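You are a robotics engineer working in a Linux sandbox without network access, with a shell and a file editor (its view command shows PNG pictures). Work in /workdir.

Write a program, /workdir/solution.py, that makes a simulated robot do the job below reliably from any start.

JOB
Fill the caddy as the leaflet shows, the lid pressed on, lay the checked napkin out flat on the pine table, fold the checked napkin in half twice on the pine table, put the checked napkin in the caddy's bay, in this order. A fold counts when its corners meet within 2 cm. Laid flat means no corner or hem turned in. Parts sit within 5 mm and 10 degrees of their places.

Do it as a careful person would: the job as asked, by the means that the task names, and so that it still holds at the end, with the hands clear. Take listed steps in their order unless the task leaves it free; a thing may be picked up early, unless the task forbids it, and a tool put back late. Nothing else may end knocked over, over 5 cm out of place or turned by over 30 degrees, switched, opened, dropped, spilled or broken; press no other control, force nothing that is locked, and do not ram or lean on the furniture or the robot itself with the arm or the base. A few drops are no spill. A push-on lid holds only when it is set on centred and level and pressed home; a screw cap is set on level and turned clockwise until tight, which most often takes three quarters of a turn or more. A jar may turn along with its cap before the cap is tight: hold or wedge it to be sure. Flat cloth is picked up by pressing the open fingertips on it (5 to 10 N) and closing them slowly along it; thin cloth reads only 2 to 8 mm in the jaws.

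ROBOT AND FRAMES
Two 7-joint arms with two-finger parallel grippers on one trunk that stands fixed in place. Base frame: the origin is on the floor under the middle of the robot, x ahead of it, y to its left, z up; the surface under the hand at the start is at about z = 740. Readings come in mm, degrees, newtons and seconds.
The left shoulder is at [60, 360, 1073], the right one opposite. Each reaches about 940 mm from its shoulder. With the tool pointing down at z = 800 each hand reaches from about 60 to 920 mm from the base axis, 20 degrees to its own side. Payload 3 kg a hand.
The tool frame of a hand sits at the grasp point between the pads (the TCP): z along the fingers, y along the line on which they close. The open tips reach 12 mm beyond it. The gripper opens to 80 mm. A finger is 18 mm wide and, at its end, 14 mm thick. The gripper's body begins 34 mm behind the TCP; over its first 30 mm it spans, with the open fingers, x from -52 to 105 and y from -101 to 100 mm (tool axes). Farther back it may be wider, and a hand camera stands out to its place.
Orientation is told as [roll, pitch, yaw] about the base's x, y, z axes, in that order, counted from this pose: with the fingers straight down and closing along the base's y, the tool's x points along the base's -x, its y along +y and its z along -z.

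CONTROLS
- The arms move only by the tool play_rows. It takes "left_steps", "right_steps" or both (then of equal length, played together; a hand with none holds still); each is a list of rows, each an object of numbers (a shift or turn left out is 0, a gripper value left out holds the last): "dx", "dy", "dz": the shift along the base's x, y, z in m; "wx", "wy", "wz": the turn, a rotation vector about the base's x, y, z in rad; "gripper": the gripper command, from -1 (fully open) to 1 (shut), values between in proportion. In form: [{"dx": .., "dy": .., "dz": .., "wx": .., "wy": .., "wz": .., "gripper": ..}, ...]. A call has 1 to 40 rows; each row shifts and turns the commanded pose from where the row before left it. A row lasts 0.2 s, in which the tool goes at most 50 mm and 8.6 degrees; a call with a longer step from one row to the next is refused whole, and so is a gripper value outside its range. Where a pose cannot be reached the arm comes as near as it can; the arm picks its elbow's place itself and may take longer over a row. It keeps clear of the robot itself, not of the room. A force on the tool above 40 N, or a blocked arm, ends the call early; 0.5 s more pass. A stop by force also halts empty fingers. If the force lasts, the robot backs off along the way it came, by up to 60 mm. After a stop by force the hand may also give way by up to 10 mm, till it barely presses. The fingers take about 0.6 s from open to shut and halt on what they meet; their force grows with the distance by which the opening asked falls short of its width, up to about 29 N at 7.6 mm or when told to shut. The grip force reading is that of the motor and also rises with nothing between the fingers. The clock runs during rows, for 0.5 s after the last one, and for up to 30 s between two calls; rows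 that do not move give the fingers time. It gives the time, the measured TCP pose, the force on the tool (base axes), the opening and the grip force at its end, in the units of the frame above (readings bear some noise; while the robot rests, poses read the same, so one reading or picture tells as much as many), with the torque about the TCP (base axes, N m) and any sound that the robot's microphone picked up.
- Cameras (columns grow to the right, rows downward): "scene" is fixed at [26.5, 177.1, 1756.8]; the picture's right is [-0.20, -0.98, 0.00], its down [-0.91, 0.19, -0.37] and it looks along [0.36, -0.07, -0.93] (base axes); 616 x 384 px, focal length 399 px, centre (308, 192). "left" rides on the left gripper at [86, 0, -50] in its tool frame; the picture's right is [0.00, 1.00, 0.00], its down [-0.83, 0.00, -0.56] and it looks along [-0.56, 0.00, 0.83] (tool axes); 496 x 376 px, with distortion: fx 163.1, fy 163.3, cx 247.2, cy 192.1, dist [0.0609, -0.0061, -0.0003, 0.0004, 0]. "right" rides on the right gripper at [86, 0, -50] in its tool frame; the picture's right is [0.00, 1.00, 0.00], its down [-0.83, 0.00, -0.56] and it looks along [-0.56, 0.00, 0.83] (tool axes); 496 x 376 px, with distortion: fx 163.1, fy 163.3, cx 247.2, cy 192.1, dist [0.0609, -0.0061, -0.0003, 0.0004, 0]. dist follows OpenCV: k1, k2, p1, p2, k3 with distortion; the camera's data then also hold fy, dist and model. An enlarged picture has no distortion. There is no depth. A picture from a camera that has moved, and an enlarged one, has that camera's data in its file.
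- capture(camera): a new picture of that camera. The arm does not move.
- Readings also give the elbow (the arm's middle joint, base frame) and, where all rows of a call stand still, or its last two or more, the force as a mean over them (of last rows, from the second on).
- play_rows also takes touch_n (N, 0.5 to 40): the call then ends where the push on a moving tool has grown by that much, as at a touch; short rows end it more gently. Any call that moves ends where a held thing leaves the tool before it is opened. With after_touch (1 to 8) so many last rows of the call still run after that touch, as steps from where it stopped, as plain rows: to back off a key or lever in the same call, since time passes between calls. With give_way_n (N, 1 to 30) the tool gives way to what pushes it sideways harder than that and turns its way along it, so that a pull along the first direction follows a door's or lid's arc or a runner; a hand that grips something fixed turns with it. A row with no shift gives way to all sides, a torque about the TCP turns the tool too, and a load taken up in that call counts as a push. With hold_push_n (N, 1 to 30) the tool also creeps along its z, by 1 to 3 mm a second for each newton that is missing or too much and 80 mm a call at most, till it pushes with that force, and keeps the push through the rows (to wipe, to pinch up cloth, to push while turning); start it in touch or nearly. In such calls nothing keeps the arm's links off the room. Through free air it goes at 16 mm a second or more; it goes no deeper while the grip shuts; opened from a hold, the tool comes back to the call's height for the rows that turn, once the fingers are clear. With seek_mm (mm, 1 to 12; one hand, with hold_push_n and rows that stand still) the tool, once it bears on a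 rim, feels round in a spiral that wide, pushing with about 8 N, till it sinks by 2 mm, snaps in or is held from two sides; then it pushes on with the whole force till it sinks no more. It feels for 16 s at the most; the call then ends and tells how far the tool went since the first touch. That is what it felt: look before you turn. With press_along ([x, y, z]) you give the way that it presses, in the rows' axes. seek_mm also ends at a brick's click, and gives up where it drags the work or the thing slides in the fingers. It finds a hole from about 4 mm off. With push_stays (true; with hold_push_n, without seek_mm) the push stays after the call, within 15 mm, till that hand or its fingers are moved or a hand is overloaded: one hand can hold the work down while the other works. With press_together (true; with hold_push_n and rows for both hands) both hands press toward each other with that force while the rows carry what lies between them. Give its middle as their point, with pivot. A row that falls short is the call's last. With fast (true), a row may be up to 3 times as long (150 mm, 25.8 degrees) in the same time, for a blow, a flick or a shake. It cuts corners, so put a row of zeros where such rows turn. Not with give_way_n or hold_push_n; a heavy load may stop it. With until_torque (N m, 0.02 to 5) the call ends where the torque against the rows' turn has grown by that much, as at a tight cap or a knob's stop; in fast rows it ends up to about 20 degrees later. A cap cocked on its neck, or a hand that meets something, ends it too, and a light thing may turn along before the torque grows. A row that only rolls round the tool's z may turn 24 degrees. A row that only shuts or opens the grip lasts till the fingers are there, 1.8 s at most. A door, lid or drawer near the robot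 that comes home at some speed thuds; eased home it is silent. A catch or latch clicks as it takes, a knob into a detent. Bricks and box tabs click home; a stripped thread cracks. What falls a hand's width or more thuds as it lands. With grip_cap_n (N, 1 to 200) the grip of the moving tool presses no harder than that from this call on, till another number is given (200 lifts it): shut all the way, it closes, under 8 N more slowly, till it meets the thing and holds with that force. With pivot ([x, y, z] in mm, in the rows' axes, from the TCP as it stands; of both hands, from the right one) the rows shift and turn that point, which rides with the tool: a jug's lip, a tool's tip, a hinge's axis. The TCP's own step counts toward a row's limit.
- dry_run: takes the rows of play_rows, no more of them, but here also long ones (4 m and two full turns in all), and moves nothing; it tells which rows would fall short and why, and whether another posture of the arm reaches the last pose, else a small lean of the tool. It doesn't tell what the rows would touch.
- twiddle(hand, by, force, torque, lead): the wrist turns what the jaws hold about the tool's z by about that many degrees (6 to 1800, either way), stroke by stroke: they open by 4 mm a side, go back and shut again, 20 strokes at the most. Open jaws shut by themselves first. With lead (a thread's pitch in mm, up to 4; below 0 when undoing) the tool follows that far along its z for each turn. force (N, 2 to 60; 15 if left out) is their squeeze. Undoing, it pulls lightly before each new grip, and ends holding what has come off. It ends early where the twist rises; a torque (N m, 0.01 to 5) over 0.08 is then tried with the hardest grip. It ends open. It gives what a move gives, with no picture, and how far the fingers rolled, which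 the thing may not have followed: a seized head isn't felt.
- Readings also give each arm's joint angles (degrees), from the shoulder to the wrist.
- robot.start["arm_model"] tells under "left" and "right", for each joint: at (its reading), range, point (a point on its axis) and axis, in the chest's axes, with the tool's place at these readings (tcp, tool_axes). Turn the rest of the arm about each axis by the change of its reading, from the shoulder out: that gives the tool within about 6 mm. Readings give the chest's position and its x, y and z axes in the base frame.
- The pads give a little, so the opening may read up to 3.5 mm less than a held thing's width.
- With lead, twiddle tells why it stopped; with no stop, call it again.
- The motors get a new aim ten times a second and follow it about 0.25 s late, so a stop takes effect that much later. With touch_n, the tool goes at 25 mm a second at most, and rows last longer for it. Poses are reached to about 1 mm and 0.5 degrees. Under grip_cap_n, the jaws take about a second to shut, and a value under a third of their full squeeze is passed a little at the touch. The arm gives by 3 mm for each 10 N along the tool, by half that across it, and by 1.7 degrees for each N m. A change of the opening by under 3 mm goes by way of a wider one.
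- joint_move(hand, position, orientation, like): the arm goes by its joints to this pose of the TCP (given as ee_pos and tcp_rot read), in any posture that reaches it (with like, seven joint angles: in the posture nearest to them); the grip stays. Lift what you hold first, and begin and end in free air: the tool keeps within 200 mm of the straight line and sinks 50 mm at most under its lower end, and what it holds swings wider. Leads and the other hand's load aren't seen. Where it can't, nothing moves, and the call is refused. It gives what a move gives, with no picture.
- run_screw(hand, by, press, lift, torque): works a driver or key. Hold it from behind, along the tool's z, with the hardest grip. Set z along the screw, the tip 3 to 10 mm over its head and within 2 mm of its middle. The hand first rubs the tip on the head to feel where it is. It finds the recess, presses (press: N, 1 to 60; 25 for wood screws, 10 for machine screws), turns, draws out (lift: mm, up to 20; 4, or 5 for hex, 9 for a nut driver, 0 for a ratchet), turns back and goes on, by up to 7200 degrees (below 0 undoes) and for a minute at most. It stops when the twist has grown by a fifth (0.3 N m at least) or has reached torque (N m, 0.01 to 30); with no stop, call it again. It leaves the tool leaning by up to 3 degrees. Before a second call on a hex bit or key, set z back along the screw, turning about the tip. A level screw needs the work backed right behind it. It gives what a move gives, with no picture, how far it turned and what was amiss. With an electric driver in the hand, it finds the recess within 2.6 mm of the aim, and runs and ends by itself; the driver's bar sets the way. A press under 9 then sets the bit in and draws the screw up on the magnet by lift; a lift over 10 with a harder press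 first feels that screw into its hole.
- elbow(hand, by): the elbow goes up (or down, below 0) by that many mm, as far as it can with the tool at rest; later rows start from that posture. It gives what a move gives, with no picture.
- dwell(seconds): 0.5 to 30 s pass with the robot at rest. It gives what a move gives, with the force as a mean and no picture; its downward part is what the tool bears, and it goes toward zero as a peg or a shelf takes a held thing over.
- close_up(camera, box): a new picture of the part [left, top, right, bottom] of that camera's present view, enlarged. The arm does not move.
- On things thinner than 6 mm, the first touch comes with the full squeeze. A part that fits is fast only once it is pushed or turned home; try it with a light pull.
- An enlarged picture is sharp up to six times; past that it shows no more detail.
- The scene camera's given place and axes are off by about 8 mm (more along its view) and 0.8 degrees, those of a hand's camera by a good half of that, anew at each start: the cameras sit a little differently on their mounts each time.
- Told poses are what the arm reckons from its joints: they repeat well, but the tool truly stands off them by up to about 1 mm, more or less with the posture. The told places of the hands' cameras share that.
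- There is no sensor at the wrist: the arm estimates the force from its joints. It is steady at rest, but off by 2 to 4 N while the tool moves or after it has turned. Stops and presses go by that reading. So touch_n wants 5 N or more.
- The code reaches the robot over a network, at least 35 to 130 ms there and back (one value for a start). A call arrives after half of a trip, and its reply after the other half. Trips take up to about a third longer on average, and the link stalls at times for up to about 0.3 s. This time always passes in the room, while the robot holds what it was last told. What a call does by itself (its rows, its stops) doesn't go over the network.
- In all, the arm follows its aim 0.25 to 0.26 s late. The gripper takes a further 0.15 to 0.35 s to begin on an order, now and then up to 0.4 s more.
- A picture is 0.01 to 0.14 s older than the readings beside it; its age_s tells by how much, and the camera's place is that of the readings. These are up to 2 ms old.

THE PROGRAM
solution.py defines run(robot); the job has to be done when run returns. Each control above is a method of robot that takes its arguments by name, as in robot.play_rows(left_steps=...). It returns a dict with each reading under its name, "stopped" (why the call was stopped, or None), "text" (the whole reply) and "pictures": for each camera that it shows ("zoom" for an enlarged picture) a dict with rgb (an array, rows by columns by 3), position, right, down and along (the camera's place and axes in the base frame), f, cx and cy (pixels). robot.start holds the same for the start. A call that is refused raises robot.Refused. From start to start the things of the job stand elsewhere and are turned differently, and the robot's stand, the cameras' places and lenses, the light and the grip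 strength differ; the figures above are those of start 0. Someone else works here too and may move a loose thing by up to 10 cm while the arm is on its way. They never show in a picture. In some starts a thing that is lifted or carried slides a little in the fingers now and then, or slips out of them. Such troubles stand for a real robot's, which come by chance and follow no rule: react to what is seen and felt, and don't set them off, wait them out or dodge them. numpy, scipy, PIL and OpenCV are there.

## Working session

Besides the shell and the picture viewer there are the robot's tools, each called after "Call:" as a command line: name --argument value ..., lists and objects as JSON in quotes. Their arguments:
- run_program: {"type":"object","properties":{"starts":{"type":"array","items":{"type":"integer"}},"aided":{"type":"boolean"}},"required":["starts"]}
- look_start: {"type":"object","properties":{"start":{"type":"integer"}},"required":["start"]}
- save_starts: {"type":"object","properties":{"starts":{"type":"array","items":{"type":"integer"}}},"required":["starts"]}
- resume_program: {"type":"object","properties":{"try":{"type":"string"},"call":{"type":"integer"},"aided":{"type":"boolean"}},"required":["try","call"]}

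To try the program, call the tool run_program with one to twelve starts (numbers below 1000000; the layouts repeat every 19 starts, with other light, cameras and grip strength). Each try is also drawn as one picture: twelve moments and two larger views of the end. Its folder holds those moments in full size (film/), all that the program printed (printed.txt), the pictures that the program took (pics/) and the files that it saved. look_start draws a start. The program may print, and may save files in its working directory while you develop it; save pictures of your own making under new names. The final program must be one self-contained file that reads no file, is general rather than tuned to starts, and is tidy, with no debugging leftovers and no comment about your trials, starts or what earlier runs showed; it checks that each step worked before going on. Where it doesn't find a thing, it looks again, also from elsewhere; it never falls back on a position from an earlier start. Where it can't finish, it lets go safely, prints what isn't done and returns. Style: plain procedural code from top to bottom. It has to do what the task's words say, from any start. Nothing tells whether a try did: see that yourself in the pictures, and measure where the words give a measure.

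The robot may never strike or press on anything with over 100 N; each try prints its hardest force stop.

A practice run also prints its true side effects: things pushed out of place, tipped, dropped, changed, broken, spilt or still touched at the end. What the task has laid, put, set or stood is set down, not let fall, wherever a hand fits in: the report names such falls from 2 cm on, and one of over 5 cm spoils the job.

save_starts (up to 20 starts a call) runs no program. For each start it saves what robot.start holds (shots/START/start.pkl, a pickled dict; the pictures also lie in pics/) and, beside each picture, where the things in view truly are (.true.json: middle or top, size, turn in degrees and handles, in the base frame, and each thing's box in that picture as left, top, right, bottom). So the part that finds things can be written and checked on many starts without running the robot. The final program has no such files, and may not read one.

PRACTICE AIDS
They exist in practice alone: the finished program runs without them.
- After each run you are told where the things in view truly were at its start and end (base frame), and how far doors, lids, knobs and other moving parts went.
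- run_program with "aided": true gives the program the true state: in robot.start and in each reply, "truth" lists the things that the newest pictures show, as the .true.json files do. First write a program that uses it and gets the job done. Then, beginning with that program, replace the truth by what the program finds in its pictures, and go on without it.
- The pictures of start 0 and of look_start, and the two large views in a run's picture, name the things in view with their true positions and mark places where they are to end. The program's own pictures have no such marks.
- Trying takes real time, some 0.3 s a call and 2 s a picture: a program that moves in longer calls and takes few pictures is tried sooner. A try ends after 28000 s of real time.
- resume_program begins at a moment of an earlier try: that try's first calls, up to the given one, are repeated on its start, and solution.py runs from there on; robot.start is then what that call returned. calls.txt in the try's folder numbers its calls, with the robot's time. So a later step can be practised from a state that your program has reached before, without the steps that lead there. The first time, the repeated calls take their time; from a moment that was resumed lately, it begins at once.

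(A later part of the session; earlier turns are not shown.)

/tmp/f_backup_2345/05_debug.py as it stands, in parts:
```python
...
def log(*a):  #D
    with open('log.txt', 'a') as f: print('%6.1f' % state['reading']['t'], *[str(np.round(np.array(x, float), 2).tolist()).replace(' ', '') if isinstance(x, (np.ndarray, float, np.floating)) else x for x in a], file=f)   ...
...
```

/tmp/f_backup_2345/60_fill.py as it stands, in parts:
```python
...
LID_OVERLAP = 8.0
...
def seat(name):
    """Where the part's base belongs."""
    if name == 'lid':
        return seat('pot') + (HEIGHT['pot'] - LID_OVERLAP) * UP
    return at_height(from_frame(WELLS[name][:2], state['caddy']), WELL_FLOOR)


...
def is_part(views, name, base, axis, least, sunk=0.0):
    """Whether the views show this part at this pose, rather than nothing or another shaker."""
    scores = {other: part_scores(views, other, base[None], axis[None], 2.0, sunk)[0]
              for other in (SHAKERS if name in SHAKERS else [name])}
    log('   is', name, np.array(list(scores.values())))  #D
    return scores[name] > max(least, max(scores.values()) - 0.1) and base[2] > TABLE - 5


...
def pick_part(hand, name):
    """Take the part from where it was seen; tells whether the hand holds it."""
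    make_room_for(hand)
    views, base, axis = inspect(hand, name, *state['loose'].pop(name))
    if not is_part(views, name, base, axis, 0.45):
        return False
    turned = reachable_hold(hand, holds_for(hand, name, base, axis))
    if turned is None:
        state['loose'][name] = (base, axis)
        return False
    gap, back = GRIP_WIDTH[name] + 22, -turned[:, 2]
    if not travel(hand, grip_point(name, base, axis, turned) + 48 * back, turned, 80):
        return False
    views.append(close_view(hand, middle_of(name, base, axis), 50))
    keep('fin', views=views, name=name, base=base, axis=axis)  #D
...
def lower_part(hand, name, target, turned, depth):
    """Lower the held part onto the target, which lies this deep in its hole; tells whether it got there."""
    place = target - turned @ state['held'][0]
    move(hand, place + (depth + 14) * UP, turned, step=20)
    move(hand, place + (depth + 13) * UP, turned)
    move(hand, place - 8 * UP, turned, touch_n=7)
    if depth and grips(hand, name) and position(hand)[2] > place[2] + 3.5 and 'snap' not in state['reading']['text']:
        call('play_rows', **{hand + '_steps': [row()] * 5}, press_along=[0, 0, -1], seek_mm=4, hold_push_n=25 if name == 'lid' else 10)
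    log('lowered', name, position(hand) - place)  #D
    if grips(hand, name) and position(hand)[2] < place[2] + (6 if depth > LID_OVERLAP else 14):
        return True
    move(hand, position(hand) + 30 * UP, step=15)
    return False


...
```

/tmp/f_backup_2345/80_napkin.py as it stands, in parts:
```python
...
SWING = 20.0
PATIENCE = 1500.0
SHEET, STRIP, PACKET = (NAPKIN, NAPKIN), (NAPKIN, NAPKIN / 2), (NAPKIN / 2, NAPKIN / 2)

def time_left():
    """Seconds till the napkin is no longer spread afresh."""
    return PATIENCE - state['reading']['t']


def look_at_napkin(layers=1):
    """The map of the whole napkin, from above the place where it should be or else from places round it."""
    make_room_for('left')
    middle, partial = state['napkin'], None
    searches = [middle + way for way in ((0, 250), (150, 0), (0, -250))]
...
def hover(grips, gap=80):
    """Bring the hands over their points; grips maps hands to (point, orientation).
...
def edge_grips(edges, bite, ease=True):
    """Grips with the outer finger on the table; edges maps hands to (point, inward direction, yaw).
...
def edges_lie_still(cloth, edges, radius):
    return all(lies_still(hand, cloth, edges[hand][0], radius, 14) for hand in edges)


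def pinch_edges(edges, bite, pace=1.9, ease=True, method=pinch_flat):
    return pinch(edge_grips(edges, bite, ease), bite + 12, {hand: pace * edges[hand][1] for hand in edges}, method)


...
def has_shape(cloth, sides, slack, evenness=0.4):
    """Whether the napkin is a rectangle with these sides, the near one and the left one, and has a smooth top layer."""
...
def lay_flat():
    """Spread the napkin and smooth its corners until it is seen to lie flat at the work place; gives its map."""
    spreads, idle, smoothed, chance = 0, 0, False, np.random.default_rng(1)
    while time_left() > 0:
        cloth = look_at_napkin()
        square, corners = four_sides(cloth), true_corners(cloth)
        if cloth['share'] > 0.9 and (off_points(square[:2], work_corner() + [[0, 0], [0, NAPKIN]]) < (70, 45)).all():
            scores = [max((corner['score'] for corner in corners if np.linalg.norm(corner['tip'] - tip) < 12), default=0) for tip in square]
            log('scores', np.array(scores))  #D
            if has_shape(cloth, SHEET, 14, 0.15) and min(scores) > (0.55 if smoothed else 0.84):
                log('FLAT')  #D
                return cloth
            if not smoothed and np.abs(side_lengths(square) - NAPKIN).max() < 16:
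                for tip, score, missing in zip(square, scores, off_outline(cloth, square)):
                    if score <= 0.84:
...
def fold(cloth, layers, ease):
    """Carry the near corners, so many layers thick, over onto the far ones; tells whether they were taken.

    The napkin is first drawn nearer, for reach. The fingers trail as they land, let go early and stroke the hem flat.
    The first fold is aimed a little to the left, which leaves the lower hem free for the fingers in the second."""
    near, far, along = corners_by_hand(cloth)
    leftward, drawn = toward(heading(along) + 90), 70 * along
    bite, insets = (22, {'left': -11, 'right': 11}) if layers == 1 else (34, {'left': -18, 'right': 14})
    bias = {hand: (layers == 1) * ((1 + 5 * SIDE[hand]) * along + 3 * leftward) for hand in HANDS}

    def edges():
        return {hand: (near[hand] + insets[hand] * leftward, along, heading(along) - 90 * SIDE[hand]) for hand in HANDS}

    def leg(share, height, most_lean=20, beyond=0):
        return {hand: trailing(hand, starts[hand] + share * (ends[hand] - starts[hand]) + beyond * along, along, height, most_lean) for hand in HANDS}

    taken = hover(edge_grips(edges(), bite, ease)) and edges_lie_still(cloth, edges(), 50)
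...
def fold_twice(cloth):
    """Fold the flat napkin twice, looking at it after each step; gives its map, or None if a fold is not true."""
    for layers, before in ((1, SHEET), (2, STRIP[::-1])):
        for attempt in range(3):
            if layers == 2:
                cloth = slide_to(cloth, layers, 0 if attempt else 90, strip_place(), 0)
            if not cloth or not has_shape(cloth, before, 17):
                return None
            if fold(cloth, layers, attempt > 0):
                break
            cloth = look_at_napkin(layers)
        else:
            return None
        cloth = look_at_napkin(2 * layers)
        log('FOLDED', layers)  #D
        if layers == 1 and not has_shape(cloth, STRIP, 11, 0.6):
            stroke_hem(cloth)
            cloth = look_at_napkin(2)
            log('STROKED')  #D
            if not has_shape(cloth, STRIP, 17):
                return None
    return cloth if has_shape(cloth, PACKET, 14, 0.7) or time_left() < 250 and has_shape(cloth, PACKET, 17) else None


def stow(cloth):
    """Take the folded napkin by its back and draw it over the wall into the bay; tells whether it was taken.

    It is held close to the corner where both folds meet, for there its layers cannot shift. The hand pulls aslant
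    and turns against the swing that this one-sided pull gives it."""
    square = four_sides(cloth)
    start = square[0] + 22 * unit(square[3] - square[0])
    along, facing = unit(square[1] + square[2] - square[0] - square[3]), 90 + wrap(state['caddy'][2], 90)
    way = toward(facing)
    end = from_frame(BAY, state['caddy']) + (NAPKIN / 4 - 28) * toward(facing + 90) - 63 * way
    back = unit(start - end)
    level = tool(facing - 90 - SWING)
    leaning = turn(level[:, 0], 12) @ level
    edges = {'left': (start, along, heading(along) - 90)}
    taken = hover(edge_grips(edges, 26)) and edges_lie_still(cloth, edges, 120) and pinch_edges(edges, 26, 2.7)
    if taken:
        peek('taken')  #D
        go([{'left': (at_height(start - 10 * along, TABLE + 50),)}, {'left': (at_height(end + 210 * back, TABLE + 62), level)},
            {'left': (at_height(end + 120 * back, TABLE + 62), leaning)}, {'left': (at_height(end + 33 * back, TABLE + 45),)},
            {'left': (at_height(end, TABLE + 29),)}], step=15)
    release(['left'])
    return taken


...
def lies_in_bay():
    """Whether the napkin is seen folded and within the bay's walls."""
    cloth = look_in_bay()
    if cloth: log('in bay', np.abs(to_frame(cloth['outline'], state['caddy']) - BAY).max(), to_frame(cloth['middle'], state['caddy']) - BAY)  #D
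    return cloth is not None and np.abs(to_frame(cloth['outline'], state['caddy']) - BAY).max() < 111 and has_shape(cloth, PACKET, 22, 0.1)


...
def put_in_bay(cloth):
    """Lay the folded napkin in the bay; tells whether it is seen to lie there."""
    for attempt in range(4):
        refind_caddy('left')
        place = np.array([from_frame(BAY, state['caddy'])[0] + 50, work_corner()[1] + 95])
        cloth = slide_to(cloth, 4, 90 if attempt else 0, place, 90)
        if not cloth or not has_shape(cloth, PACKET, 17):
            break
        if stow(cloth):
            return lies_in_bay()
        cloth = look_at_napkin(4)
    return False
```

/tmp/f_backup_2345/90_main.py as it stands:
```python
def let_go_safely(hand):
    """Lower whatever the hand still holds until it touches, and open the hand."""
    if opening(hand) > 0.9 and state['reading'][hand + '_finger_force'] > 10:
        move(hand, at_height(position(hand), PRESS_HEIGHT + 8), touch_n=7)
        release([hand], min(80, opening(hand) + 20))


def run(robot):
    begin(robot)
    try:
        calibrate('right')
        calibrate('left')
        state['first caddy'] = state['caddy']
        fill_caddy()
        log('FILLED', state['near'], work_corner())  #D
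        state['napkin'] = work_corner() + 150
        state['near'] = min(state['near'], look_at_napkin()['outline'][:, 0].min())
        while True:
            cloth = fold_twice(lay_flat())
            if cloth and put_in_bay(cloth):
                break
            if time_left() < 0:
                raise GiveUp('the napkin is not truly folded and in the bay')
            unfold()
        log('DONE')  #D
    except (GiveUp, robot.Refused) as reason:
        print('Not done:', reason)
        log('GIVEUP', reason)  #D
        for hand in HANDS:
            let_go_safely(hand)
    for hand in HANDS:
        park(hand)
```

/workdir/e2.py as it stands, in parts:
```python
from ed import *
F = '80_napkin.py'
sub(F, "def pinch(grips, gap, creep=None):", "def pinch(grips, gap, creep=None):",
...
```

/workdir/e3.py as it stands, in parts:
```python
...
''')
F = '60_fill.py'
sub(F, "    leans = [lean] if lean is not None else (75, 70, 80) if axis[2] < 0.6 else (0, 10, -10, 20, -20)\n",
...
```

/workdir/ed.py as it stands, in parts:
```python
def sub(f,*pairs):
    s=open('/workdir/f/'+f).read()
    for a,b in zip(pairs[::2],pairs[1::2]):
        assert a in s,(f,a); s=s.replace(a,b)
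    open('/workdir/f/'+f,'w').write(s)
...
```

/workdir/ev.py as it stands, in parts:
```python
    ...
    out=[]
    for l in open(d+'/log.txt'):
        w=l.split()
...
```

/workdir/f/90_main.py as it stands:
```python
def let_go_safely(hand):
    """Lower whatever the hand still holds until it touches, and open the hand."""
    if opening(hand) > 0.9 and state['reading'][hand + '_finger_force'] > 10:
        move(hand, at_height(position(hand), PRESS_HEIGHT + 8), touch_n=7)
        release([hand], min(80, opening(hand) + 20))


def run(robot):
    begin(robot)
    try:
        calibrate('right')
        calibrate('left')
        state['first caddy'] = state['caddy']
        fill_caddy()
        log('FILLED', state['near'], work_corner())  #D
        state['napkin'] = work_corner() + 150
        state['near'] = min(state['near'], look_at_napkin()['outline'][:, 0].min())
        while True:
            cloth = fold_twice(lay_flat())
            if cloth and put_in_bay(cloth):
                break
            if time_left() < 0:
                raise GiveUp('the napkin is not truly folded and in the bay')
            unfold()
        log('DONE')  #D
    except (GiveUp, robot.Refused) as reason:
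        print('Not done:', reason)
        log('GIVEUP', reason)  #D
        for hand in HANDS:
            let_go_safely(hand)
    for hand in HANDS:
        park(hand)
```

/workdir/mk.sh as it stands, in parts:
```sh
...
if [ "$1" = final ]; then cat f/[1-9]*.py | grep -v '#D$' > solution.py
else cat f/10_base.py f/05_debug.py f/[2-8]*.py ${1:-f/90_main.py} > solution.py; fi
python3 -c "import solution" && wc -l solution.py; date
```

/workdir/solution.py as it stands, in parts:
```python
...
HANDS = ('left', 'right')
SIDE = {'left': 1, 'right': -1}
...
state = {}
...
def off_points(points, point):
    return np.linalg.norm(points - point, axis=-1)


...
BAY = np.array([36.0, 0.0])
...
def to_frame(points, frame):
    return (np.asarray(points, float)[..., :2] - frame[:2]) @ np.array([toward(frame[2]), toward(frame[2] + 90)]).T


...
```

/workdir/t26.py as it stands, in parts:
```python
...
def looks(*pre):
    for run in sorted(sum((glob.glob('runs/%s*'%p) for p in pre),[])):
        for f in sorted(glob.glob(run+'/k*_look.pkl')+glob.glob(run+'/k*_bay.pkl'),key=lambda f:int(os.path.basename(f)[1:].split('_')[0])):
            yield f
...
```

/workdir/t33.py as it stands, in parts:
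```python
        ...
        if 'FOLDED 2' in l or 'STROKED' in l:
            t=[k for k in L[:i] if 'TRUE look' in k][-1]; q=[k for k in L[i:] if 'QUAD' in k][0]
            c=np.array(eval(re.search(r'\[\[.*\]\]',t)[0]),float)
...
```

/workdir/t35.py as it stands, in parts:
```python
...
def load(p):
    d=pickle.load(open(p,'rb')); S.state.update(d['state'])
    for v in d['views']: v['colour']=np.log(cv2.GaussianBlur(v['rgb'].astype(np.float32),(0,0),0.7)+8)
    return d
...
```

View /workdir/v/a.png

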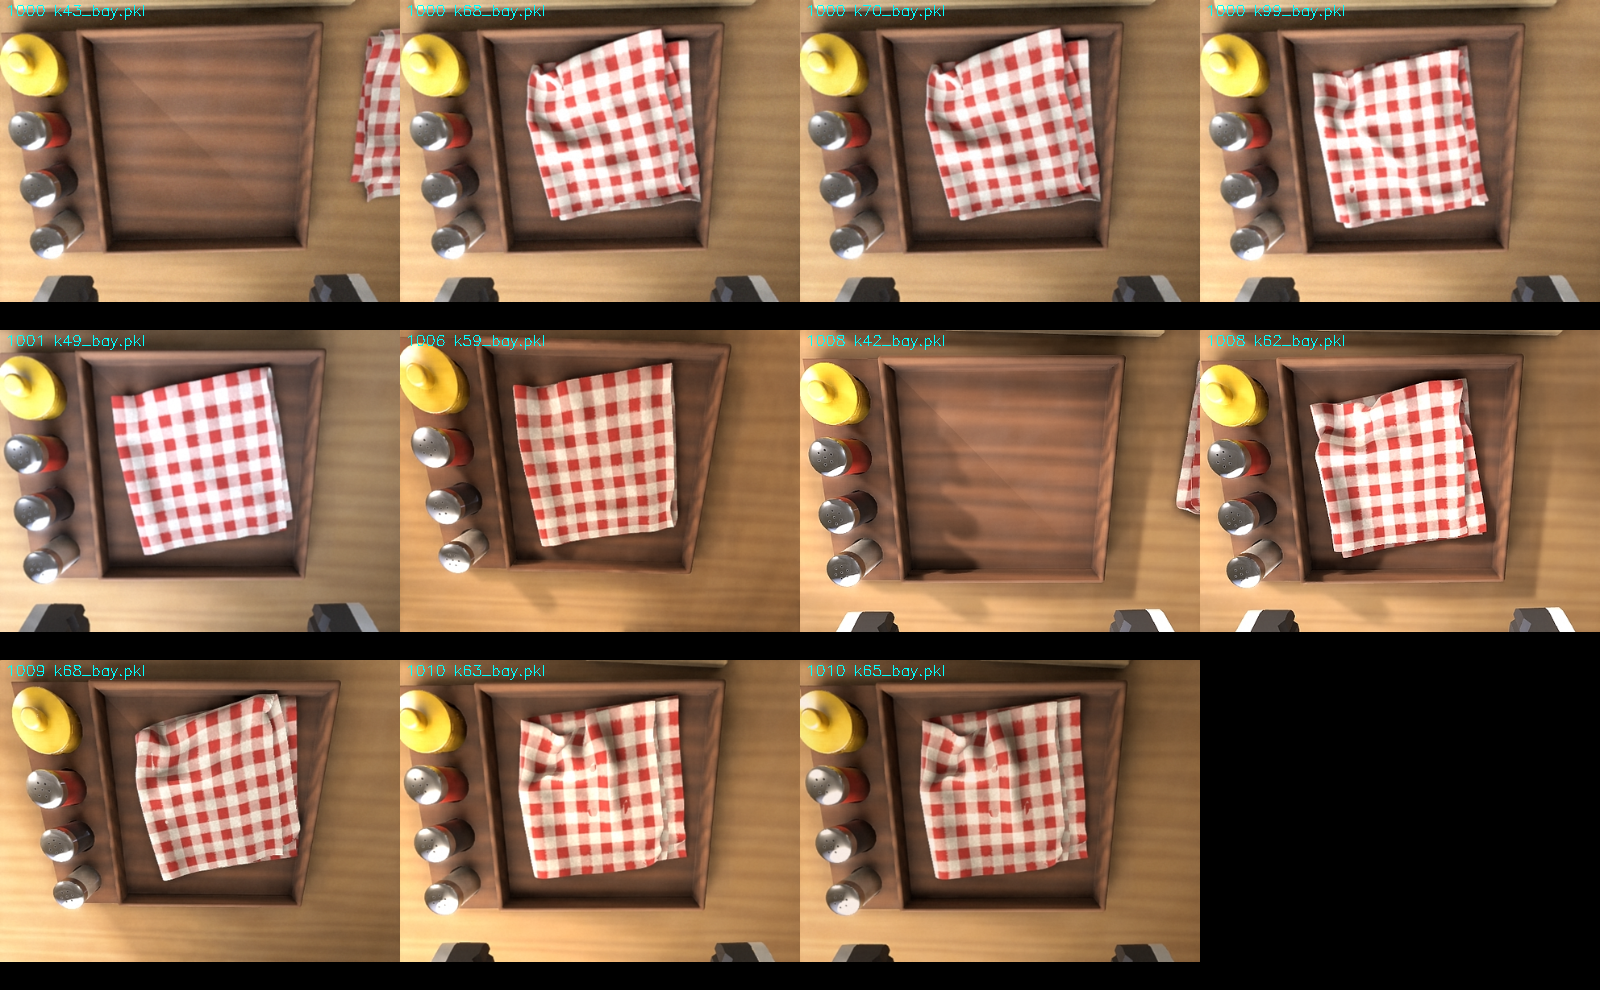

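```bash
cd /workdir; awk '$1>=425 && $1<=500' runs/069_start1011/log.txt | cut -c1-190 | head -70; awk '$1>=1070 && $1<=1090' runs/069_start1011/log.txt | grep -v '  #[0-9]' | cut -c1-220; grep -A1 'in bay' runs/069_start1000/log.txt | tail -1
cat > t41.py <<'E'
import pickle,glob,sys,numpy as np,cv2,re
from PIL import Image
tiles=[]
for s,t in [(1000,570.2),(1002,552.4),(1003,526.9),(1004,422.5),(1004,811.1),(1007,1104.3),(1008,429.4),(1011,471)]:
    d='runs/069_start%d'%s
    n=sum(1 for l in open(d+'/log.txt') if ' TRUE look' in l and float(l.split()[0])<=t+0.01)
    fs=sorted(glob.glob(d+'/k*_look.pkl'),key=lambda f:int(f.split('/k')[-1].split('_')[0]))
    im=np.asarray(pickle.load(open(fs[n-1],'rb'))['views'][0]['rgb']).astype('uint8')
    if s==1011:
        p=sorted(glob.glob(d+'/pics/*_left.png'),key=lambda f:int(f.split('/')[-1].split('_')[0])); im=np.asarray(Image.open(p[len(p)//3]).convert('RGB'))
    h,w=im.shape[:2]; im=cv2.resize(im,(400,int(400*h/w))).copy(); cv2.putText(im,'%d %d'%(s,t),(5,15),0,0.5,(0,255,255),1)
    x=np.zeros((330,400,3),'uint8'); x[:im.shape[0]]=im[:330]; tiles.append(x)
Image.fromarray(np.vstack([np.hstack(tiles[i:i+4]) for i in range(0,len(tiles),4)])).save('v/a.png')
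E
python3 t41.py; sed -n '/^def napkin_map/,/^def off_points/p' f/70_cloth_vis.py | head -70
```

```text
 425.8    #285 L[619.1,420.0,1096.4][25.0,-0.2,-90.3] F[0.5,-4.0,-0.8] g1.7 j-119,20,115 R[618.4,122.8,1096.1][-25.0,-0.2,90.2] F[0.4,3.8,-0.4] g1.5 j21,26,28 row 8 (left hand): force change
 425.8 half 147.1 True
 431.6    #286 L[409.8,418.0,763.6][-15.2,0.2,-89.9] F[-0.6,-1.2,-3.0] g1.7 j-55,24,38 R[409.9,122.5,763.6][14.9,0.6,90.1] F[1.6,2.2,1.6] g1.5 j15,49,37  {'stops so far': '2, the hardest at 
 433.0    #287 L[409.7,418.2,763.5][-15.2,0.2,-89.9] F[-0.7,0.2,-2.4] g19.7 j-55,24,38 R[409.9,122.3,763.2][15.4,0.4,90.2] F[1.6,-0.2,1.6] g19.6 j15,50,38  {'stops so far': '2, the hardest a
 434.4    #288 L[368.4,418.6,763.5][-15.1,0.2,-89.8] F[0.3,0.8,-0.6] g19.7 j-57,20,38 R[368.9,123.2,762.6][14.6,0.1,90.0] F[0.5,0.0,0.7] g19.6 j16,47,38  {'stops so far': '2, the hardest at 
 435.9    #289 L[368.4,417.9,849.5][-14.9,0.1,-90.0] F[-2.1,-0.5,-3.2] g19.7 j-66,-8,60 R[368.6,123.4,849.7][14.7,0.1,90.0] F[0.7,1.4,1.2] g19.6 j11,37,45  {'stops so far': '2, the hardest a
 440.1    #290 R[400.1,-540.5,1050.3][0.4,0.1,-10.3] F[1.8,0.4,0.5] g79.9 j-53,-29,24  {'stops so far': '2, the hardest at 41 N'}
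 442.9    #291 L[584.0,270.3,1038.5][0.3,14.8,0.0] F[-3.1,-1.5,1.7] g79.9 j-102,-26,102  {'stops so far': '2, the hardest at 41 N'}
 442.9    joint move left [584.5,270.53,1038.75]
 446.7    #292   {'stops so far': '2, the hardest at 41 N'}
 446.7 TRUE look [] None None
 446.7 corners 390,418>-48:94/10 360,95>53:74/00 714,384>-146:89/11 671,68>122:67/11
 446.7 scores [0.0,0.94,0.89,0.67]
 446.7 QUAD [[354.0,109.0],[398.0,418.0],[715.0,388.0],[672.0,73.0]] [313.0,318.0,318.0,320.0] [7.0,1.0,8.0,1.0] 8.11 0.99 weave 0.71
 452.4    #299 L[413.5,131.0,821.1][0.0,0.0,-142.5] F[-0.2,0.8,-3.2] g0.0 j18,10,12  {'stops so far': '2, the hardest at 41 N'}
 453.2    #300 L[397.2,143.4,817.0][0.0,0.0,-142.5] F[0.3,0.5,-1.9] g0.0 j18,9,12  {'stops so far': '2, the hardest at 41 N'}
 455.7    #301 L[360.1,113.7,755.4][-0.1,0.0,-142.4] F[1.4,2.7,-2.8] g0.0 j31,21,3  {'stops so far': '2, the hardest at 41 N'}
 456.7    #302 L[360.6,113.3,753.5][0.1,0.0,-142.5] F[-3.6,5.2,19.7] g0.0 j31,21,3  {'stops so far': '2, the hardest at 41 N'}
 458.3    #303 L[360.2,113.6,847.0][-0.1,0.0,-142.4] F[-0.1,0.4,-3.8] g0.0 j21,1,17  {'stops so far': '2, the hardest at 41 N'}
 461.4    #304 L[647.0,105.8,821.4][-0.1,0.0,-51.4] F[-1.3,-1.0,0.7] g0.0 j25,35,-1  {'stops so far': '2, the hardest at 41 N'}
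 463.8    #305 L[665.9,79.1,755.8][-0.1,0.0,-51.7] F[-1.3,0.1,-1.1] g0.0 j25,47,-1  {'stops so far': '2, the hardest at 41 N'}
 464.8    #306 L[666.2,79.3,753.9][-0.1,-0.1,-51.7] F[-2.7,0.4,5.1] g0.0 j25,47,-1  {'stops so far': '2, the hardest at 41 N'}
 466.4    #307 L[665.8,79.4,846.8][0.0,-0.1,-51.7] F[-1.4,0.0,-0.5] g0.0 j25,36,0  {'stops so far': '2, the hardest at 41 N'}
 468.3    #308 L[569.1,245.7,1038.2][0.0,14.9,0.3] F[-2.6,-1.8,1.7] g79.9 j22,5,-11  {'stops so far': '2, the hardest at 41 N'}
 468.3 not whole [507.35,228.79]
 469.4    #310 L[542.8,228.5,1038.6][0.1,15.0,-0.3] F[-2.5,-2.1,0.8] g79.9 j23,2,-9  {'stops so far': '2, the hardest at 41 N'}
 469.4 not whole [508.41,227.38]
 470.5    #312 L[543.2,227.1,1039.4][0.0,15.1,0.2] F[-3.5,-2.4,2.4] g79.9 j23,2,-9  {'stops so far': '2, the hardest at 41 N'}
 470.5 not whole [508.63,228.09]
 471.6    #314 L[544.0,228.4,1037.8][0.0,15.0,-0.4] F[-3.7,-1.8,2.0] g79.9 j23,2,-9  {'stops so far': '2, the hardest at 41 N'}
 471.6 not whole [508.37,228.14]
 472.6    #316 L[543.3,228.6,1039.3][0.0,15.0,0.2] F[-2.8,-1.5,1.2] g79.9 j23,2,-9  {'stops so far': '2, the hardest at 41 N'}
 472.6 not whole [508.45,228.17]
 472.6 corners 328,80>44:94/00 366,404>-49:93/10 688,366>-146:89/11 649,52>124:69/11
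 472.6 scores [0.94,0.94,0.89,0.7]
 472.6 QUAD [[327.0,88.0],[374.0,403.0],[689.0,369.0],[649.0,56.0]] [319.0,317.0,315.0,324.0] [1.0,1.0,8.0,1.0] 7.83 1.0 weave 0.67
 472.6 FLAT
 472.6 QUAD [[327.0,88.0],[374.0,403.0],[689.0,369.0],[649.0,56.0]] [319.0,317.0,315.0,324.0] [1.0,1.0,8.0,1.0] 7.83 1.0 weave 0.67
 477.1    #322 L[477.0,402.8,820.6][1.6,0.3,-96.0] F[0.4,0.7,-1.5] g79.9 j15,10,-18  {'stops so far': '2, the hardest at 41 N'}
 478.3    #323 L[376.7,391.3,805.5][1.8,0.3,-96.0] F[-0.4,0.8,-2.5] g79.9 j15,4,-16  {'stops so far': '2, the hardest at 41 N'}
 482.4    #324 R[332.1,98.8,819.7][-2.2,0.2,84.4] F[1.5,-0.3,1.1] g79.9 j-74,-32,136  {'stops so far': '2, the hardest at 41 N'}
 482.4    elbow right [-74.0,-32.0,137.0,129.0,38.0,32.0,-50.0] [54.0, -133.9, 1308.8]
 483.6    #325 R[333.0,97.7,819.8][-2.3,0.1,84.4] F[0.6,0.4,0.2] g79.9 j-89,-26,151  {'right hand out of reach, approached as far as the arm can': 'row 1', 'stops so far': '2, the hardest at
 483.6    still left 119 [1.41,6.0,6.32]
 483.6    still right 80 [11.7,15.67,22.61]
 485.2    #328 L[377.4,391.5,805.0][1.6,0.3,-96.0] F[-1.2,-0.6,-1.6] g30.2 j15,4,-16 R[332.9,98.0,819.9][-2.2,0.0,84.4] F[0.6,-0.9,0.0] g30.4 j-89,-26,151  {'stops so far': '2, the hardest a
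 486.3    #329 L[377.2,391.7,849.5][1.9,0.0,-96.0] F[-0.2,-0.6,-2.6] g30.2 j15,-9,-24 R[333.3,98.7,850.4][-2.2,0.0,84.3] F[1.4,-0.5,0.3] g30.4 j-81,-23,143  {'stops so far': '2, the hardest 
 490.3    #330 R[398.9,-540.5,1049.3][0.1,0.2,-10.2] F[0.8,0.5,-0.2] g79.9 j-144,51,123  {'stops so far': '2, the hardest at 41 N'}
 490.3    joint move right [400.0,-540.0,1050.0]
 494.9    #331 R[400.3,-539.8,1050.0][0.0,0.2,-10.2] F[1.8,-0.4,1.7] g79.9 j-28,-27,0  {'stops so far': '2, the hardest at 41 N'}
 497.8    #332 L[542.8,228.2,1039.4][0.3,15.3,0.3] F[-1.9,-2.4,1.1] g79.7 j16,2,-2  {'stops so far': '2, the hardest at 41 N'}
 497.8 not whole [507.98,228.17]
 498.9    #334   {'stops so far': '2, the hardest at 41 N'}
 498.9 not whole [508.43,228.13]
 500.0    #336   {'stops so far': '2, the hardest at 41 N'}
 500.0 not whole [508.37,228.11]
1076.5 TRUE look [] None None
1076.5 corners 398,115>51:93/11 721,142>139:93/10 376,438>-41:90/01 694,465>-133:90/00
1076.5 scores [0.94,0.91,0.91,0.94]
1076.5 QUAD [[398.0,118.0],[380.0,439.0],[692.0,466.0],[724.0,145.0]] [322.0,314.0,323.0,327.0] [3.0,1.0,1.0,4.0] 3.64 1.01 weave 0.31
1076.5 FLAT
1076.5 QUAD [[398.0,118.0],[380.0,439.0],[692.0,466.0],[724.0,145.0]] [322.0,314.0,323.0,327.0] [3.0,1.0,1.0,4.0] 3.64 1.01 weave 0.31
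1081.1 confirm [-0.03,0.37,0.04] 0.67
1083.7 TRUE bay [] None None
1086.3 TRUE look [] None None
1087.7 TRUE look [] None None
1087.7 corners 398,115>51:93/11 721,141>139:93/10 376,439>-41:90/01 694,465>-133:90/00
1087.7 scores [0.94,0.91,0.91,0.94]
1087.7 QUAD [[398.0,117.0],[380.0,439.0],[693.0,466.0],[724.0,145.0]] [322.0,314.0,323.0,327.0] [3.0,1.0,1.0,4.0] 3.99 1.01 weave 0.32
1087.7 FLAT
1087.7 QUAD [[398.0,117.0],[380.0,439.0],[693.0,466.0],[724.0,145.0]] [322.0,314.0,323.0,327.0] [3.0,1.0,1.0,4.0] 3.99 1.01 weave 0.32
1637.0 QUAD [[525.0,-100.0],[496.0,54.0],[653.0,84.0],[683.0,-79.0]] [156.0,160.0,166.0,159.0] [5.0,2.0,0.0,9.0] 8.9 0.25 weave 0.46
def napkin_map(view, middle, half, raised=0.0, in_bay=False):
    """The napkin as seen from above, in cells of 1 mm, or None: its mask, its outline and how red it is."""
    low = np.round(middle[:2]) - half
    grid = floor_grid(low, low + 2 * half, 1.0)
    pixels = project(view, at_height(grid, CLOTH_TOP + raised))
    colour, seen = sample(view, pixels)
    for z in (TABLE + 30,) if in_bay else (TABLE, TABLE + 30, TABLE + 70):
        local = to_frame(on_plane(view, pixels, z), state['caddy'])
        if in_bay:
            seen &= np.abs(local - BAY).max(-1) < 125
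        else:
            seen &= (np.abs(local) - CADDY_HALF).max(-1) > 2 if z < TABLE + 50 else np.abs(local - WELLS['chili'][:2]).max(-1) > 22
    red, yellow = tints(colour)
    checks = cv2.morphologyEx((seen & (red - yellow > 0.45)).astype(np.uint8), cv2.MORPH_OPEN, disc(1))
    around = seen & (cv2.dilate(checks, disc(22)) == 0) & (cv2.dilate(checks, disc(50)) > 0)
    within = (cv2.morphologyEx(checks, cv2.MORPH_CLOSE, disc(10)) > 0) & (cv2.dilate(checks, disc(2)) == 0)
    if within.sum() < 60 or around.sum() < 300:
        return None
    pale = yellow < (np.median(yellow[around]) + np.median(yellow[within])) / 2
    mask = seen & (pale | (red - yellow > 0.3)) & (cv2.dilate(checks, disc(24)) > 0)
    mask = cv2.morphologyEx(cv2.morphologyEx(mask.astype(np.uint8), cv2.MORPH_CLOSE, disc(1)), cv2.MORPH_OPEN, disc(2))
    outline = max(cv2.findContours(mask, cv2.RETR_EXTERNAL, cv2.CHAIN_APPROX_NONE)[0], key=cv2.contourArea)
    mask = cv2.drawContours(np.zeros_like(mask), [outline], -1, 1, -1)
    free = cv2.erode(seen.astype(np.uint8), disc(3), borderValue=0)[outline[:, 0, 1], outline[:, 0, 0]] > 0
    return {'low': low, 'mask': mask.astype(np.float32), 'outline': outline[:, 0, ::-1] + low, 'free': free, 'redness': red,
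            'middle': grid[mask > 0].mean(0), 'share': cv2.contourArea(outline) / NAPKIN ** 2}


def map_values(cloth, layer, points):
    cells = (points - cloth['low'])[..., ::-1].astype(np.float32)
    return cv2.remap(cloth[layer], cells.reshape(len(cells), -1, 2), None, cv2.INTER_LINEAR).reshape(points.shape[:-1])


def corner_scores(cloth, frames):
    """How much each frame (x, y, turn of the diagonal, skew, two stretches) looks like a true corner, from 0 to 1.

    A true corner has two straight hems, and checks that begin at them. Also tells whether they begin with a red
    stripe, going along the clockwise hem and along the other."""
    ways = [frames[:, 4 + k, None] * toward(frames[:, 2] + side * (45 + frames[:, 3])).T for k, side in enumerate((-1, 1))]

    def values(layer, spots):
        return map_values(cloth, layer, frames[:, None, :2] + spots[:, :1] * ways[0][:, None] + spots[:, 1:] * ways[1][:, None])

    squares = floor_grid((0, 0), (4, 4), 1).reshape(-1, 2)
    squares = np.repeat(squares[squares.sum(1) < 5], 4, 0)
    redness = values('redness', (squares + np.resize([[0.25, 0.25], [0.25, 0.75], [0.75, 0.25], [0.75, 0.75]], squares.shape)) * CHECK / 2)
    redness = (redness - redness.mean(1, keepdims=True)) / (redness.std(1, keepdims=True) + 0.02)
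    stripes = np.array([[0, 0], [0, 1], [1, 0], [1, 1]])
    dyed = ((squares + stripes[:, None]) % 2).sum(-1)
    pattern = np.array([0.0, 0.2, 1.0])[dyed]
    pattern = (pattern - pattern.mean(1, keepdims=True)) / pattern.std(1, keepdims=True)
    match = redness @ pattern.T / len(squares)
    along = np.arange(3.0, 40.0, 3.0)
    hem = lambda off: np.concatenate([np.c_[along, 0 * along + off], np.c_[0 * along + off, along]])
    edges = (values('mask', hem(2.5)) - values('mask', hem(-2.5))).reshape(len(frames), 2, -1).mean(2)
    return np.maximum(match.max(1), 0) * np.sqrt(np.maximum(edges, 0).prod(1)), stripes[match.argmax(1)]


def fit_corner(cloth, tip, inward):
    random = np.random.default_rng(1)
    mean, spread = np.array([*tip, inward, 0, 1, 1]), np.array([4, 4, 8, 4, 0.05, 0.05])
    for _ in range(9):
        frames = mean + spread * random.normal(size=(250, 6))
        scores, _ = corner_scores(cloth, frames)
        scores -= 0.0005 * frames[:, 3] ** 2 + 2 * ((frames[:, 4:] - 1) ** 2).sum(1)
        best = frames[np.argsort(-scores)[:20]]
        mean, spread = best.mean(0), 0.3 * spread + 0.8 * best.std(0)
    score, dyed = corner_scores(cloth, mean[None])
    return {'tip': mean[:2], 'inward': mean[2], 'score': score[0], 'dyed': dyed[0], 'frame': mean}
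```

View /workdir/v/a.png

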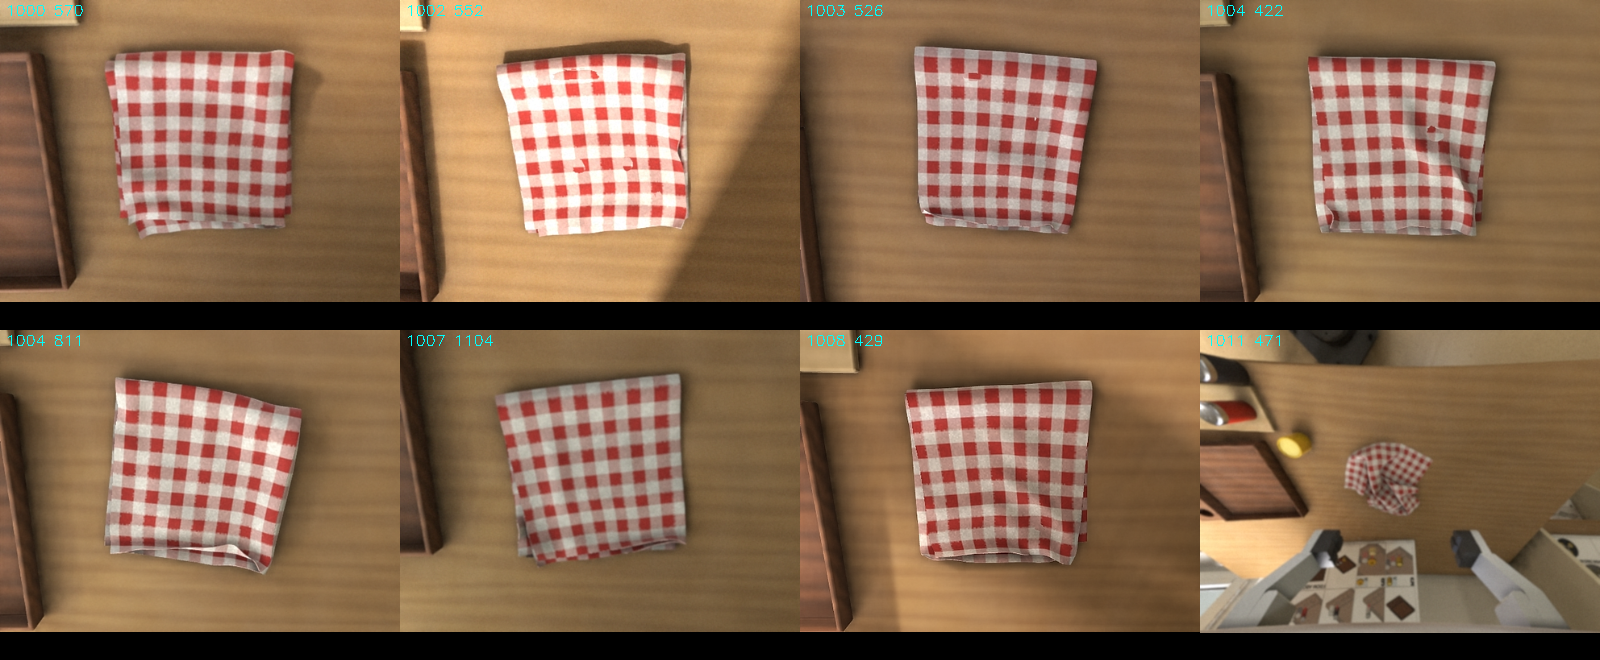

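```bash
cd /workdir && cat > t42.py <<'E'
import glob,numpy as np,json
for d in sorted(glob.glob('runs/06[5-8]_*')):
    L=[l for l in open(d+'/log.txt') if '  #' not in l]
    for i,l in enumerate(L):
        if 'FOLDED 2' in l:
            tr=[x for x in L[max(0,i-4):i] if 'TRUE look' in x]; q=[x for x in L[i:i+3] if 'QUAD' in x]
            if tr and q:
                c=np.array(json.loads(tr[-1].split()[3])); w=q[0].split()
                if len(c):
                    o=np.argsort(c[:,2])
                    print(d[5:],'spread %3d'%np.linalg.norm(c[:,None,:2]-c[:,:2],axis=2).max(),'x by corner',c[:,0]-c[:,0].min(),'z',c[:,2]-740,w[3],w[5],w[-1])
E
python3 t42.py
```

```text
065_start120 spread  29 x by corner [ 2 26  0 20] z [1 1 5 1] [161.0,169.0,163.0,168.0] 15.8 0.66
065_start123 spread 142 x by corner [113 106 122   0] z [ 1  2  9 18] [164.0,154.0,155.0,164.0] 9.07 0.0
065_start130 spread  25 x by corner [22 11 23  0] z [ 4  8 13  5] [164.0,160.0,158.0,169.0] 11.05 0.85
065_start134 spread  19 x by corner [0 8 2 2] z [ 2  9 10  2] [163.0,159.0,165.0,165.0] 8.81 0.64
065_start139 spread  28 x by corner [ 4 15  0 21] z [1 1 6 2] [164.0,161.0,160.0,170.0] 14.13 0.72
066_start152 spread  21 x by corner [10  3  0 17] z [ 1  9 17  1] [158.0,159.0,164.0,160.0] 7.42 0.54
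066_start152 spread  18 x by corner [10  5  1  0] z [14  1  4 17] [161.0,164.0,160.0,161.0] 3.99 0.58
066_start155 spread  11 x by corner [1 9 5 0] z [ 3  3 13  3] [162.0,162.0,160.0,162.0] 5.37 0.85
066_start156 spread 167 x by corner [ 99   0 100 107] z [ 1  4 16  3] [160.0,163.0,159.0,160.0] 6.33 0.0
066_start157 spread 156 x by corner [  0 129 130 130] z [15  1 13 12] [161.0,160.0,159.0,159.0] 2.78 0.01
066_start160 spread  16 x by corner [9 7 0 9] z [ 5 18 18  1] [161.0,160.0,159.0,160.0] 5.2 0.9
066_start160 spread  21 x by corner [11  0 11 13] z [19  5  7 16] [161.0,159.0,160.0,159.0] 6.06 0.21
066_start162 spread 203 x by corner [130 132 140   0] z [ 1 11 14 16] [160.0,161.0,161.0,165.0] 6.41 0.02
066_start164 spread  25 x by corner [3 1 0 7] z [2 2 8 2] [163.0,162.0,159.0,157.0] 4.35 0.84
066_start166 spread 149 x by corner [102 105   0 109] z [2 5 4 2] [162.0,158.0,156.0,159.0] 4.37 0.04
066_start167 spread  22 x by corner [ 0  4 12  6] z [ 1 16  4  2] [160.0,162.0,165.0,160.0] 9.08 0.39
066_start168 spread  12 x by corner [ 5 12  6  0] z [ 2  4 15  1] [162.0,163.0,158.0,162.0] 2.72 0.89
067_start210 spread  24 x by corner [ 3  9 24  0] z [1 5 5 2] [163.0,166.0,154.0,170.0] 6.29 0.53
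067_start210 spread  16 x by corner [ 0  9  5 16] z [16  3 11 14] [163.0,158.0,159.0,166.0] 4.88 0.48
067_start213 spread  17 x by corner [9 5 2 0] z [ 1 20 16  3] [159.0,159.0,164.0,159.0] 7.12 0.69
067_start215 spread  27 x by corner [ 3 18  0 12] z [12  1  1  1] [161.0,169.0,174.0,171.0] 16.92 0.78
067_start215 spread   7 x by corner [2 0 2 6] z [7 2 3 5] [161.0,159.0,158.0,165.0] 5.26 0.79
067_start216 spread 172 x by corner [ 98   0 101  94] z [ 1 11 14  2] [161.0,163.0,162.0,157.0] 5.66 0.01
067_start217 spread  13 x by corner [4 7 0 1] z [ 3 13 13  1] [165.0,162.0,156.0,162.0] 6.08 0.75
067_start218 spread  17 x by corner [ 7  0  1 10] z [ 1 15 19  9] [160.0,158.0,166.0,160.0] 5.4 0.46
067_start220 spread  33 x by corner [33  0  7 24] z [ 1 17 25  1] [163.0,158.0,166.0,173.0] 11.64 0.02
```

```bash
cd /workdir && cp -r f /tmp/f_backup_0155 && cat > e50.py <<'E'
from ed import *
sub('60_fill.py', "place[2] + (6 if depth > LID_OVERLAP else 14)", "place[2] + (10 if depth > LID_OVERLAP else 14)")
sub('60_fill.py', """    if not is_part(views, name, base, axis, 0.45):
        return False
    turned = reachable_hold""", """    in_other_seat = name != 'lid' and any(np.linalg.norm((base - seat(other))[:2]) < 20 for other in state['placed'])
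    if in_other_seat or not is_part(views, name, base, axis, 0.45):
        return False
    turned = reachable_hold""")
sub('80_napkin.py', "PATIENCE = 1500.0\n", "PATIENCE = 1050.0\n")
sub('80_napkin.py', '''    return PATIENCE - state['reading']['t']
''', '''    return PATIENCE - state['reading']['t']


def time_to_spare():
    """Whether there is still time to fold again when a fold is merely doubtful."""
    return time_left() > 1000
''')
sub('80_napkin.py', "if cloth['share'] > 0.9 and (off_points(square[:2]", "if spreads and cloth['share'] > 0.9 and (off_points(square[:2]")
sub('80_napkin.py', "for layers, before in ((1, SHEET), (2, STRIP[::-1])):", "for layers, before, evenness in ((1, SHEET, 0.1), (2, STRIP[::-1], 0.4)):")
sub('80_napkin.py', "not has_shape(cloth, before, 17):", "not has_shape(cloth, before, 17, evenness):")
sub('80_napkin.py', "    return cloth if has_shape(cloth, PACKET, 14, 0.7) or time_left() < 250 and has_shape(cloth, PACKET, 17) else None",
    "    slack, evenness = (14, 0.65) if time_to_spare() else (15, 0.45) if time_left() > 300 else (20, 0.3)\n    return cloth if has_shape(cloth, PACKET, slack, evenness) else None")
sub('80_napkin.py', "        if not cloth or not has_shape(cloth, PACKET, 17):\n            break", "        if not cloth or not has_shape(cloth, PACKET, 17 if time_to_spare() else 20, 0.3):\n            break")
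sub('80_napkin.py', """    The first fold is aimed a little to the left, which leaves the lower hem free for the fingers in the second.\"\"\"""",
    """    The first fold is aimed a little to the left, which leaves the lower hem free for the fingers in the second.
    The second is aimed a little long, because its top layers are drawn back when the napkin is carried.\"\"\"""")
sub('80_napkin.py', "bias = {hand: (layers == 1) * ((1 + 5 * SIDE[hand]) * along + 3 * leftward) for hand in HANDS}",
    "bias = {hand: (1 + 5 * SIDE[hand]) * along + 3 * leftward if layers == 1 else 5 * along for hand in HANDS}")
sub('80_napkin.py', "hover(edge_grips(edges, 26)) and edges_lie_still(cloth, edges, 120) and pinch_edges(edges, 26, 2.7)",
    "hover(edge_grips(edges, 22)) and edges_lie_still(cloth, edges, 120) and pinch_edges(edges, 22, 2.7)")
sub('80_napkin.py', "    return cloth is not None and np.abs(to_frame(cloth['outline'], state['caddy']) - BAY).max() < 111 and has_shape(cloth, PACKET, 22, 0.1)",
    "    return (cloth is not None and np.abs(to_frame(cloth['outline'], state['caddy']) - BAY).max() < 111\n            and has_shape(cloth, PACKET, 18, 0.45 if time_to_spare() else 0.25))")
sub('90_main.py', "if time_left() < 0:", "if time_left() < 300:")
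sub('90_main.py', "'the napkin is not truly folded and in the bay'", "'the napkin is not seen truly folded and in the bay'")
E
python3 e50.py && ./mk.sh final && python3 chk.py; grep -n 'log(\|keep(\|peek(\|pickle\|open(\|#D' solution.py; sed -n 1,40p solution.py; diff -r /tmp/f_backup_0155 f
```

```text
1878 solution.py
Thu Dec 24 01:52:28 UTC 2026
unused local go first
unused local set_gap gap
unused local spot_caddy dark
unused local misfits mounts
unused local part_candidates high
unused local part_candidates tops
unused local part_candidates spots
unused local peaks z
unused local spot_parts views
unused local spot_parts doubted
unused local spot_parts grid
unused local is_part views
unused local is_part axis
unused local is_part sunk
unused local hand_points gap
unused local cloth_under points
unused local reachable_hold cost
unused local hands_for name
unused local carry_height name
unused local carry_height way
unused local clear_round middle
unused local weave_evenness steps
unused local lower_to_cloth grips
unused local lower_to_cloth gap
unused local lower_to_cloth height
unused local shutting creep
unused local pinch_flat creep
unused local pinch_flat widest
unused local pinch_edges pace
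unused local both x
unused local both z
unused local both half
unused local both tilt
unused local fold drawn
unused local fold bias
unused local fold aside
unused local leg share
unused local leg height
unused local leg most_lean
unused local leg beyond
unused local leg beyond
unused local leg height
longest line 150
222:    colour = np.log(cv2.GaussianBlur(picture['rgb'].astype(np.float32), (0, 0), 0.7) + 8)
"""Fill the supper caddy, then spread the checked napkin, fold it twice and lay it in the caddy's bay."""
import itertools

import cv2
import numpy as np
from scipy.optimize import least_squares
from scipy.spatial.transform import Rotation

# Lengths are in mm and angles in degrees, in the base frame.
TABLE = 740.0
UP = np.array([0.0, 0.0, 1.0])
FINGERS_DOWN = np.diag([-1.0, 1.0, -1.0])
CAMERA_ON_TOOL = np.array([86.0, 0.0, -50.0])
SHOULDER = {'left': np.array([60.0, 360.0]), 'right': np.array([60.0, -360.0])}
HANDS = ('left', 'right')
SIDE = {'left': 1, 'right': -1}

# What the program has learnt so far: the last reading, the cameras' mounts, the caddy's place and so on.
state = {}


# ---------------------------------------------------------------- geometry

def unit(v):
    return np.asarray(v, float) / np.linalg.norm(v)


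def heading(v):
    return float(np.degrees(np.arctan2(v[1], v[0])))


def toward(angle):
    return np.array([np.cos(np.radians(angle)), np.sin(np.radians(angle))])


def wrap(angle, period=360.0):
    return (angle + period / 2) % period - period / 2


def off_points(points, point):
diff -r /tmp/f_backup_0155/60_fill.py f/60_fill.py
208c208,209
<     if not is_part(views, name, base, axis, 0.45):
---
>     in_other_seat = name != 'lid' and any(np.linalg.norm((base - seat(other))[:2]) < 20 for other in state['placed'])
>     if in_other_seat or not is_part(views, name, base, axis, 0.45):
282c283
<     if grips(hand, name) and position(hand)[2] < place[2] + (6 if depth > LID_OVERLAP else 14):
---
>     if grips(hand, name) and position(hand)[2] < place[2] + (10 if depth > LID_OVERLAP else 14):
diff -r /tmp/f_backup_0155/80_napkin.py f/80_napkin.py
7c7
< PATIENCE = 1500.0
---
> PATIENCE = 1050.0
15a16,20
> def time_to_spare():
>     """Whether there is still time to fold again when a fold is merely doubtful."""
>     return time_left() > 1000
> 
> 
471c476
<         if cloth['share'] > 0.9 and (off_points(square[:2], work_corner() + [[0, 0], [0, NAPKIN]]) < (70, 45)).all():
---
>         if spreads and cloth['share'] > 0.9 and (off_points(square[:2], work_corner() + [[0, 0], [0, NAPKIN]]) < (70, 45)).all():
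525c530,531
<     The first fold is aimed a little to the left, which leaves the lower hem free for the fingers in the second."""
---
>     The first fold is aimed a little to the left, which leaves the lower hem free for the fingers in the second.
>     The second is aimed a little long, because its top layers are drawn back when the napkin is carried."""
529c535
<     bias = {hand: (layers == 1) * ((1 + 5 * SIDE[hand]) * along + 3 * leftward) for hand in HANDS}
---
>     bias = {hand: (1 + 5 * SIDE[hand]) * along + 3 * leftward if layers == 1 else 5 * along for hand in HANDS}
607c613
<     for layers, before in ((1, SHEET), (2, STRIP[::-1])):
---
>     for layers, before, evenness in ((1, SHEET, 0.1), (2, STRIP[::-1], 0.4)):
611c617
<             if not cloth or not has_shape(cloth, before, 17):
---
>             if not cloth or not has_shape(cloth, before, 17, evenness):
626c632,633
<     return cloth if has_shape(cloth, PACKET, 14, 0.7) or time_left() < 250 and has_shape(cloth, PACKET, 17) else None
---
>     slack, evenness = (14, 0.65) if time_to_spare() else (15, 0.45) if time_left() > 300 else (20, 0.3)
>     return cloth if has_shape(cloth, PACKET, slack, evenness) else None
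643c650
<     taken = hover(edge_grips(edges, 26)) and edges_lie_still(cloth, edges, 120) and pinch_edges(edges, 26, 2.7)
---
>     taken = hover(edge_grips(edges, 22)) and edges_lie_still(cloth, edges, 120) and pinch_edges(edges, 22, 2.7)
666c673,674
<     return cloth is not None and np.abs(to_frame(cloth['outline'], state['caddy']) - BAY).max() < 111 and has_shape(cloth, PACKET, 22, 0.1)
---
>     return (cloth is not None and np.abs(to_frame(cloth['outline'], state['caddy']) - BAY).max() < 111
>             and has_shape(cloth, PACKET, 18, 0.45 if time_to_spare() else 0.25))
686c694
<         if not cloth or not has_shape(cloth, PACKET, 17):
---
>         if not cloth or not has_shape(cloth, PACKET, 17 if time_to_spare() else 20, 0.3):
diff -r /tmp/f_backup_0155/90_main.py f/90_main.py
22,23c22,23
<             if time_left() < 0:
<                 raise GiveUp('the napkin is not truly folded and in the bay')
---
>             if time_left() < 300:
>                 raise GiveUp('the napkin is not seen truly folded and in the bay')
```

```bash
cd /workdir && sed -i 's/^PATIENCE = 1050.0/PATIENCE = 1200.0/' f/80_napkin.py && ./mk.sh final && grep -n PATIENCE solution.py && cp solution.py /tmp/solution_tried.py && pgrep -af 'python3 t[0-9]'
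```

```text
1878 solution.py
1174:PATIENCE = 1200.0
1180:    return PATIENCE - state['reading']['t']
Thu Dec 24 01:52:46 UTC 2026
```

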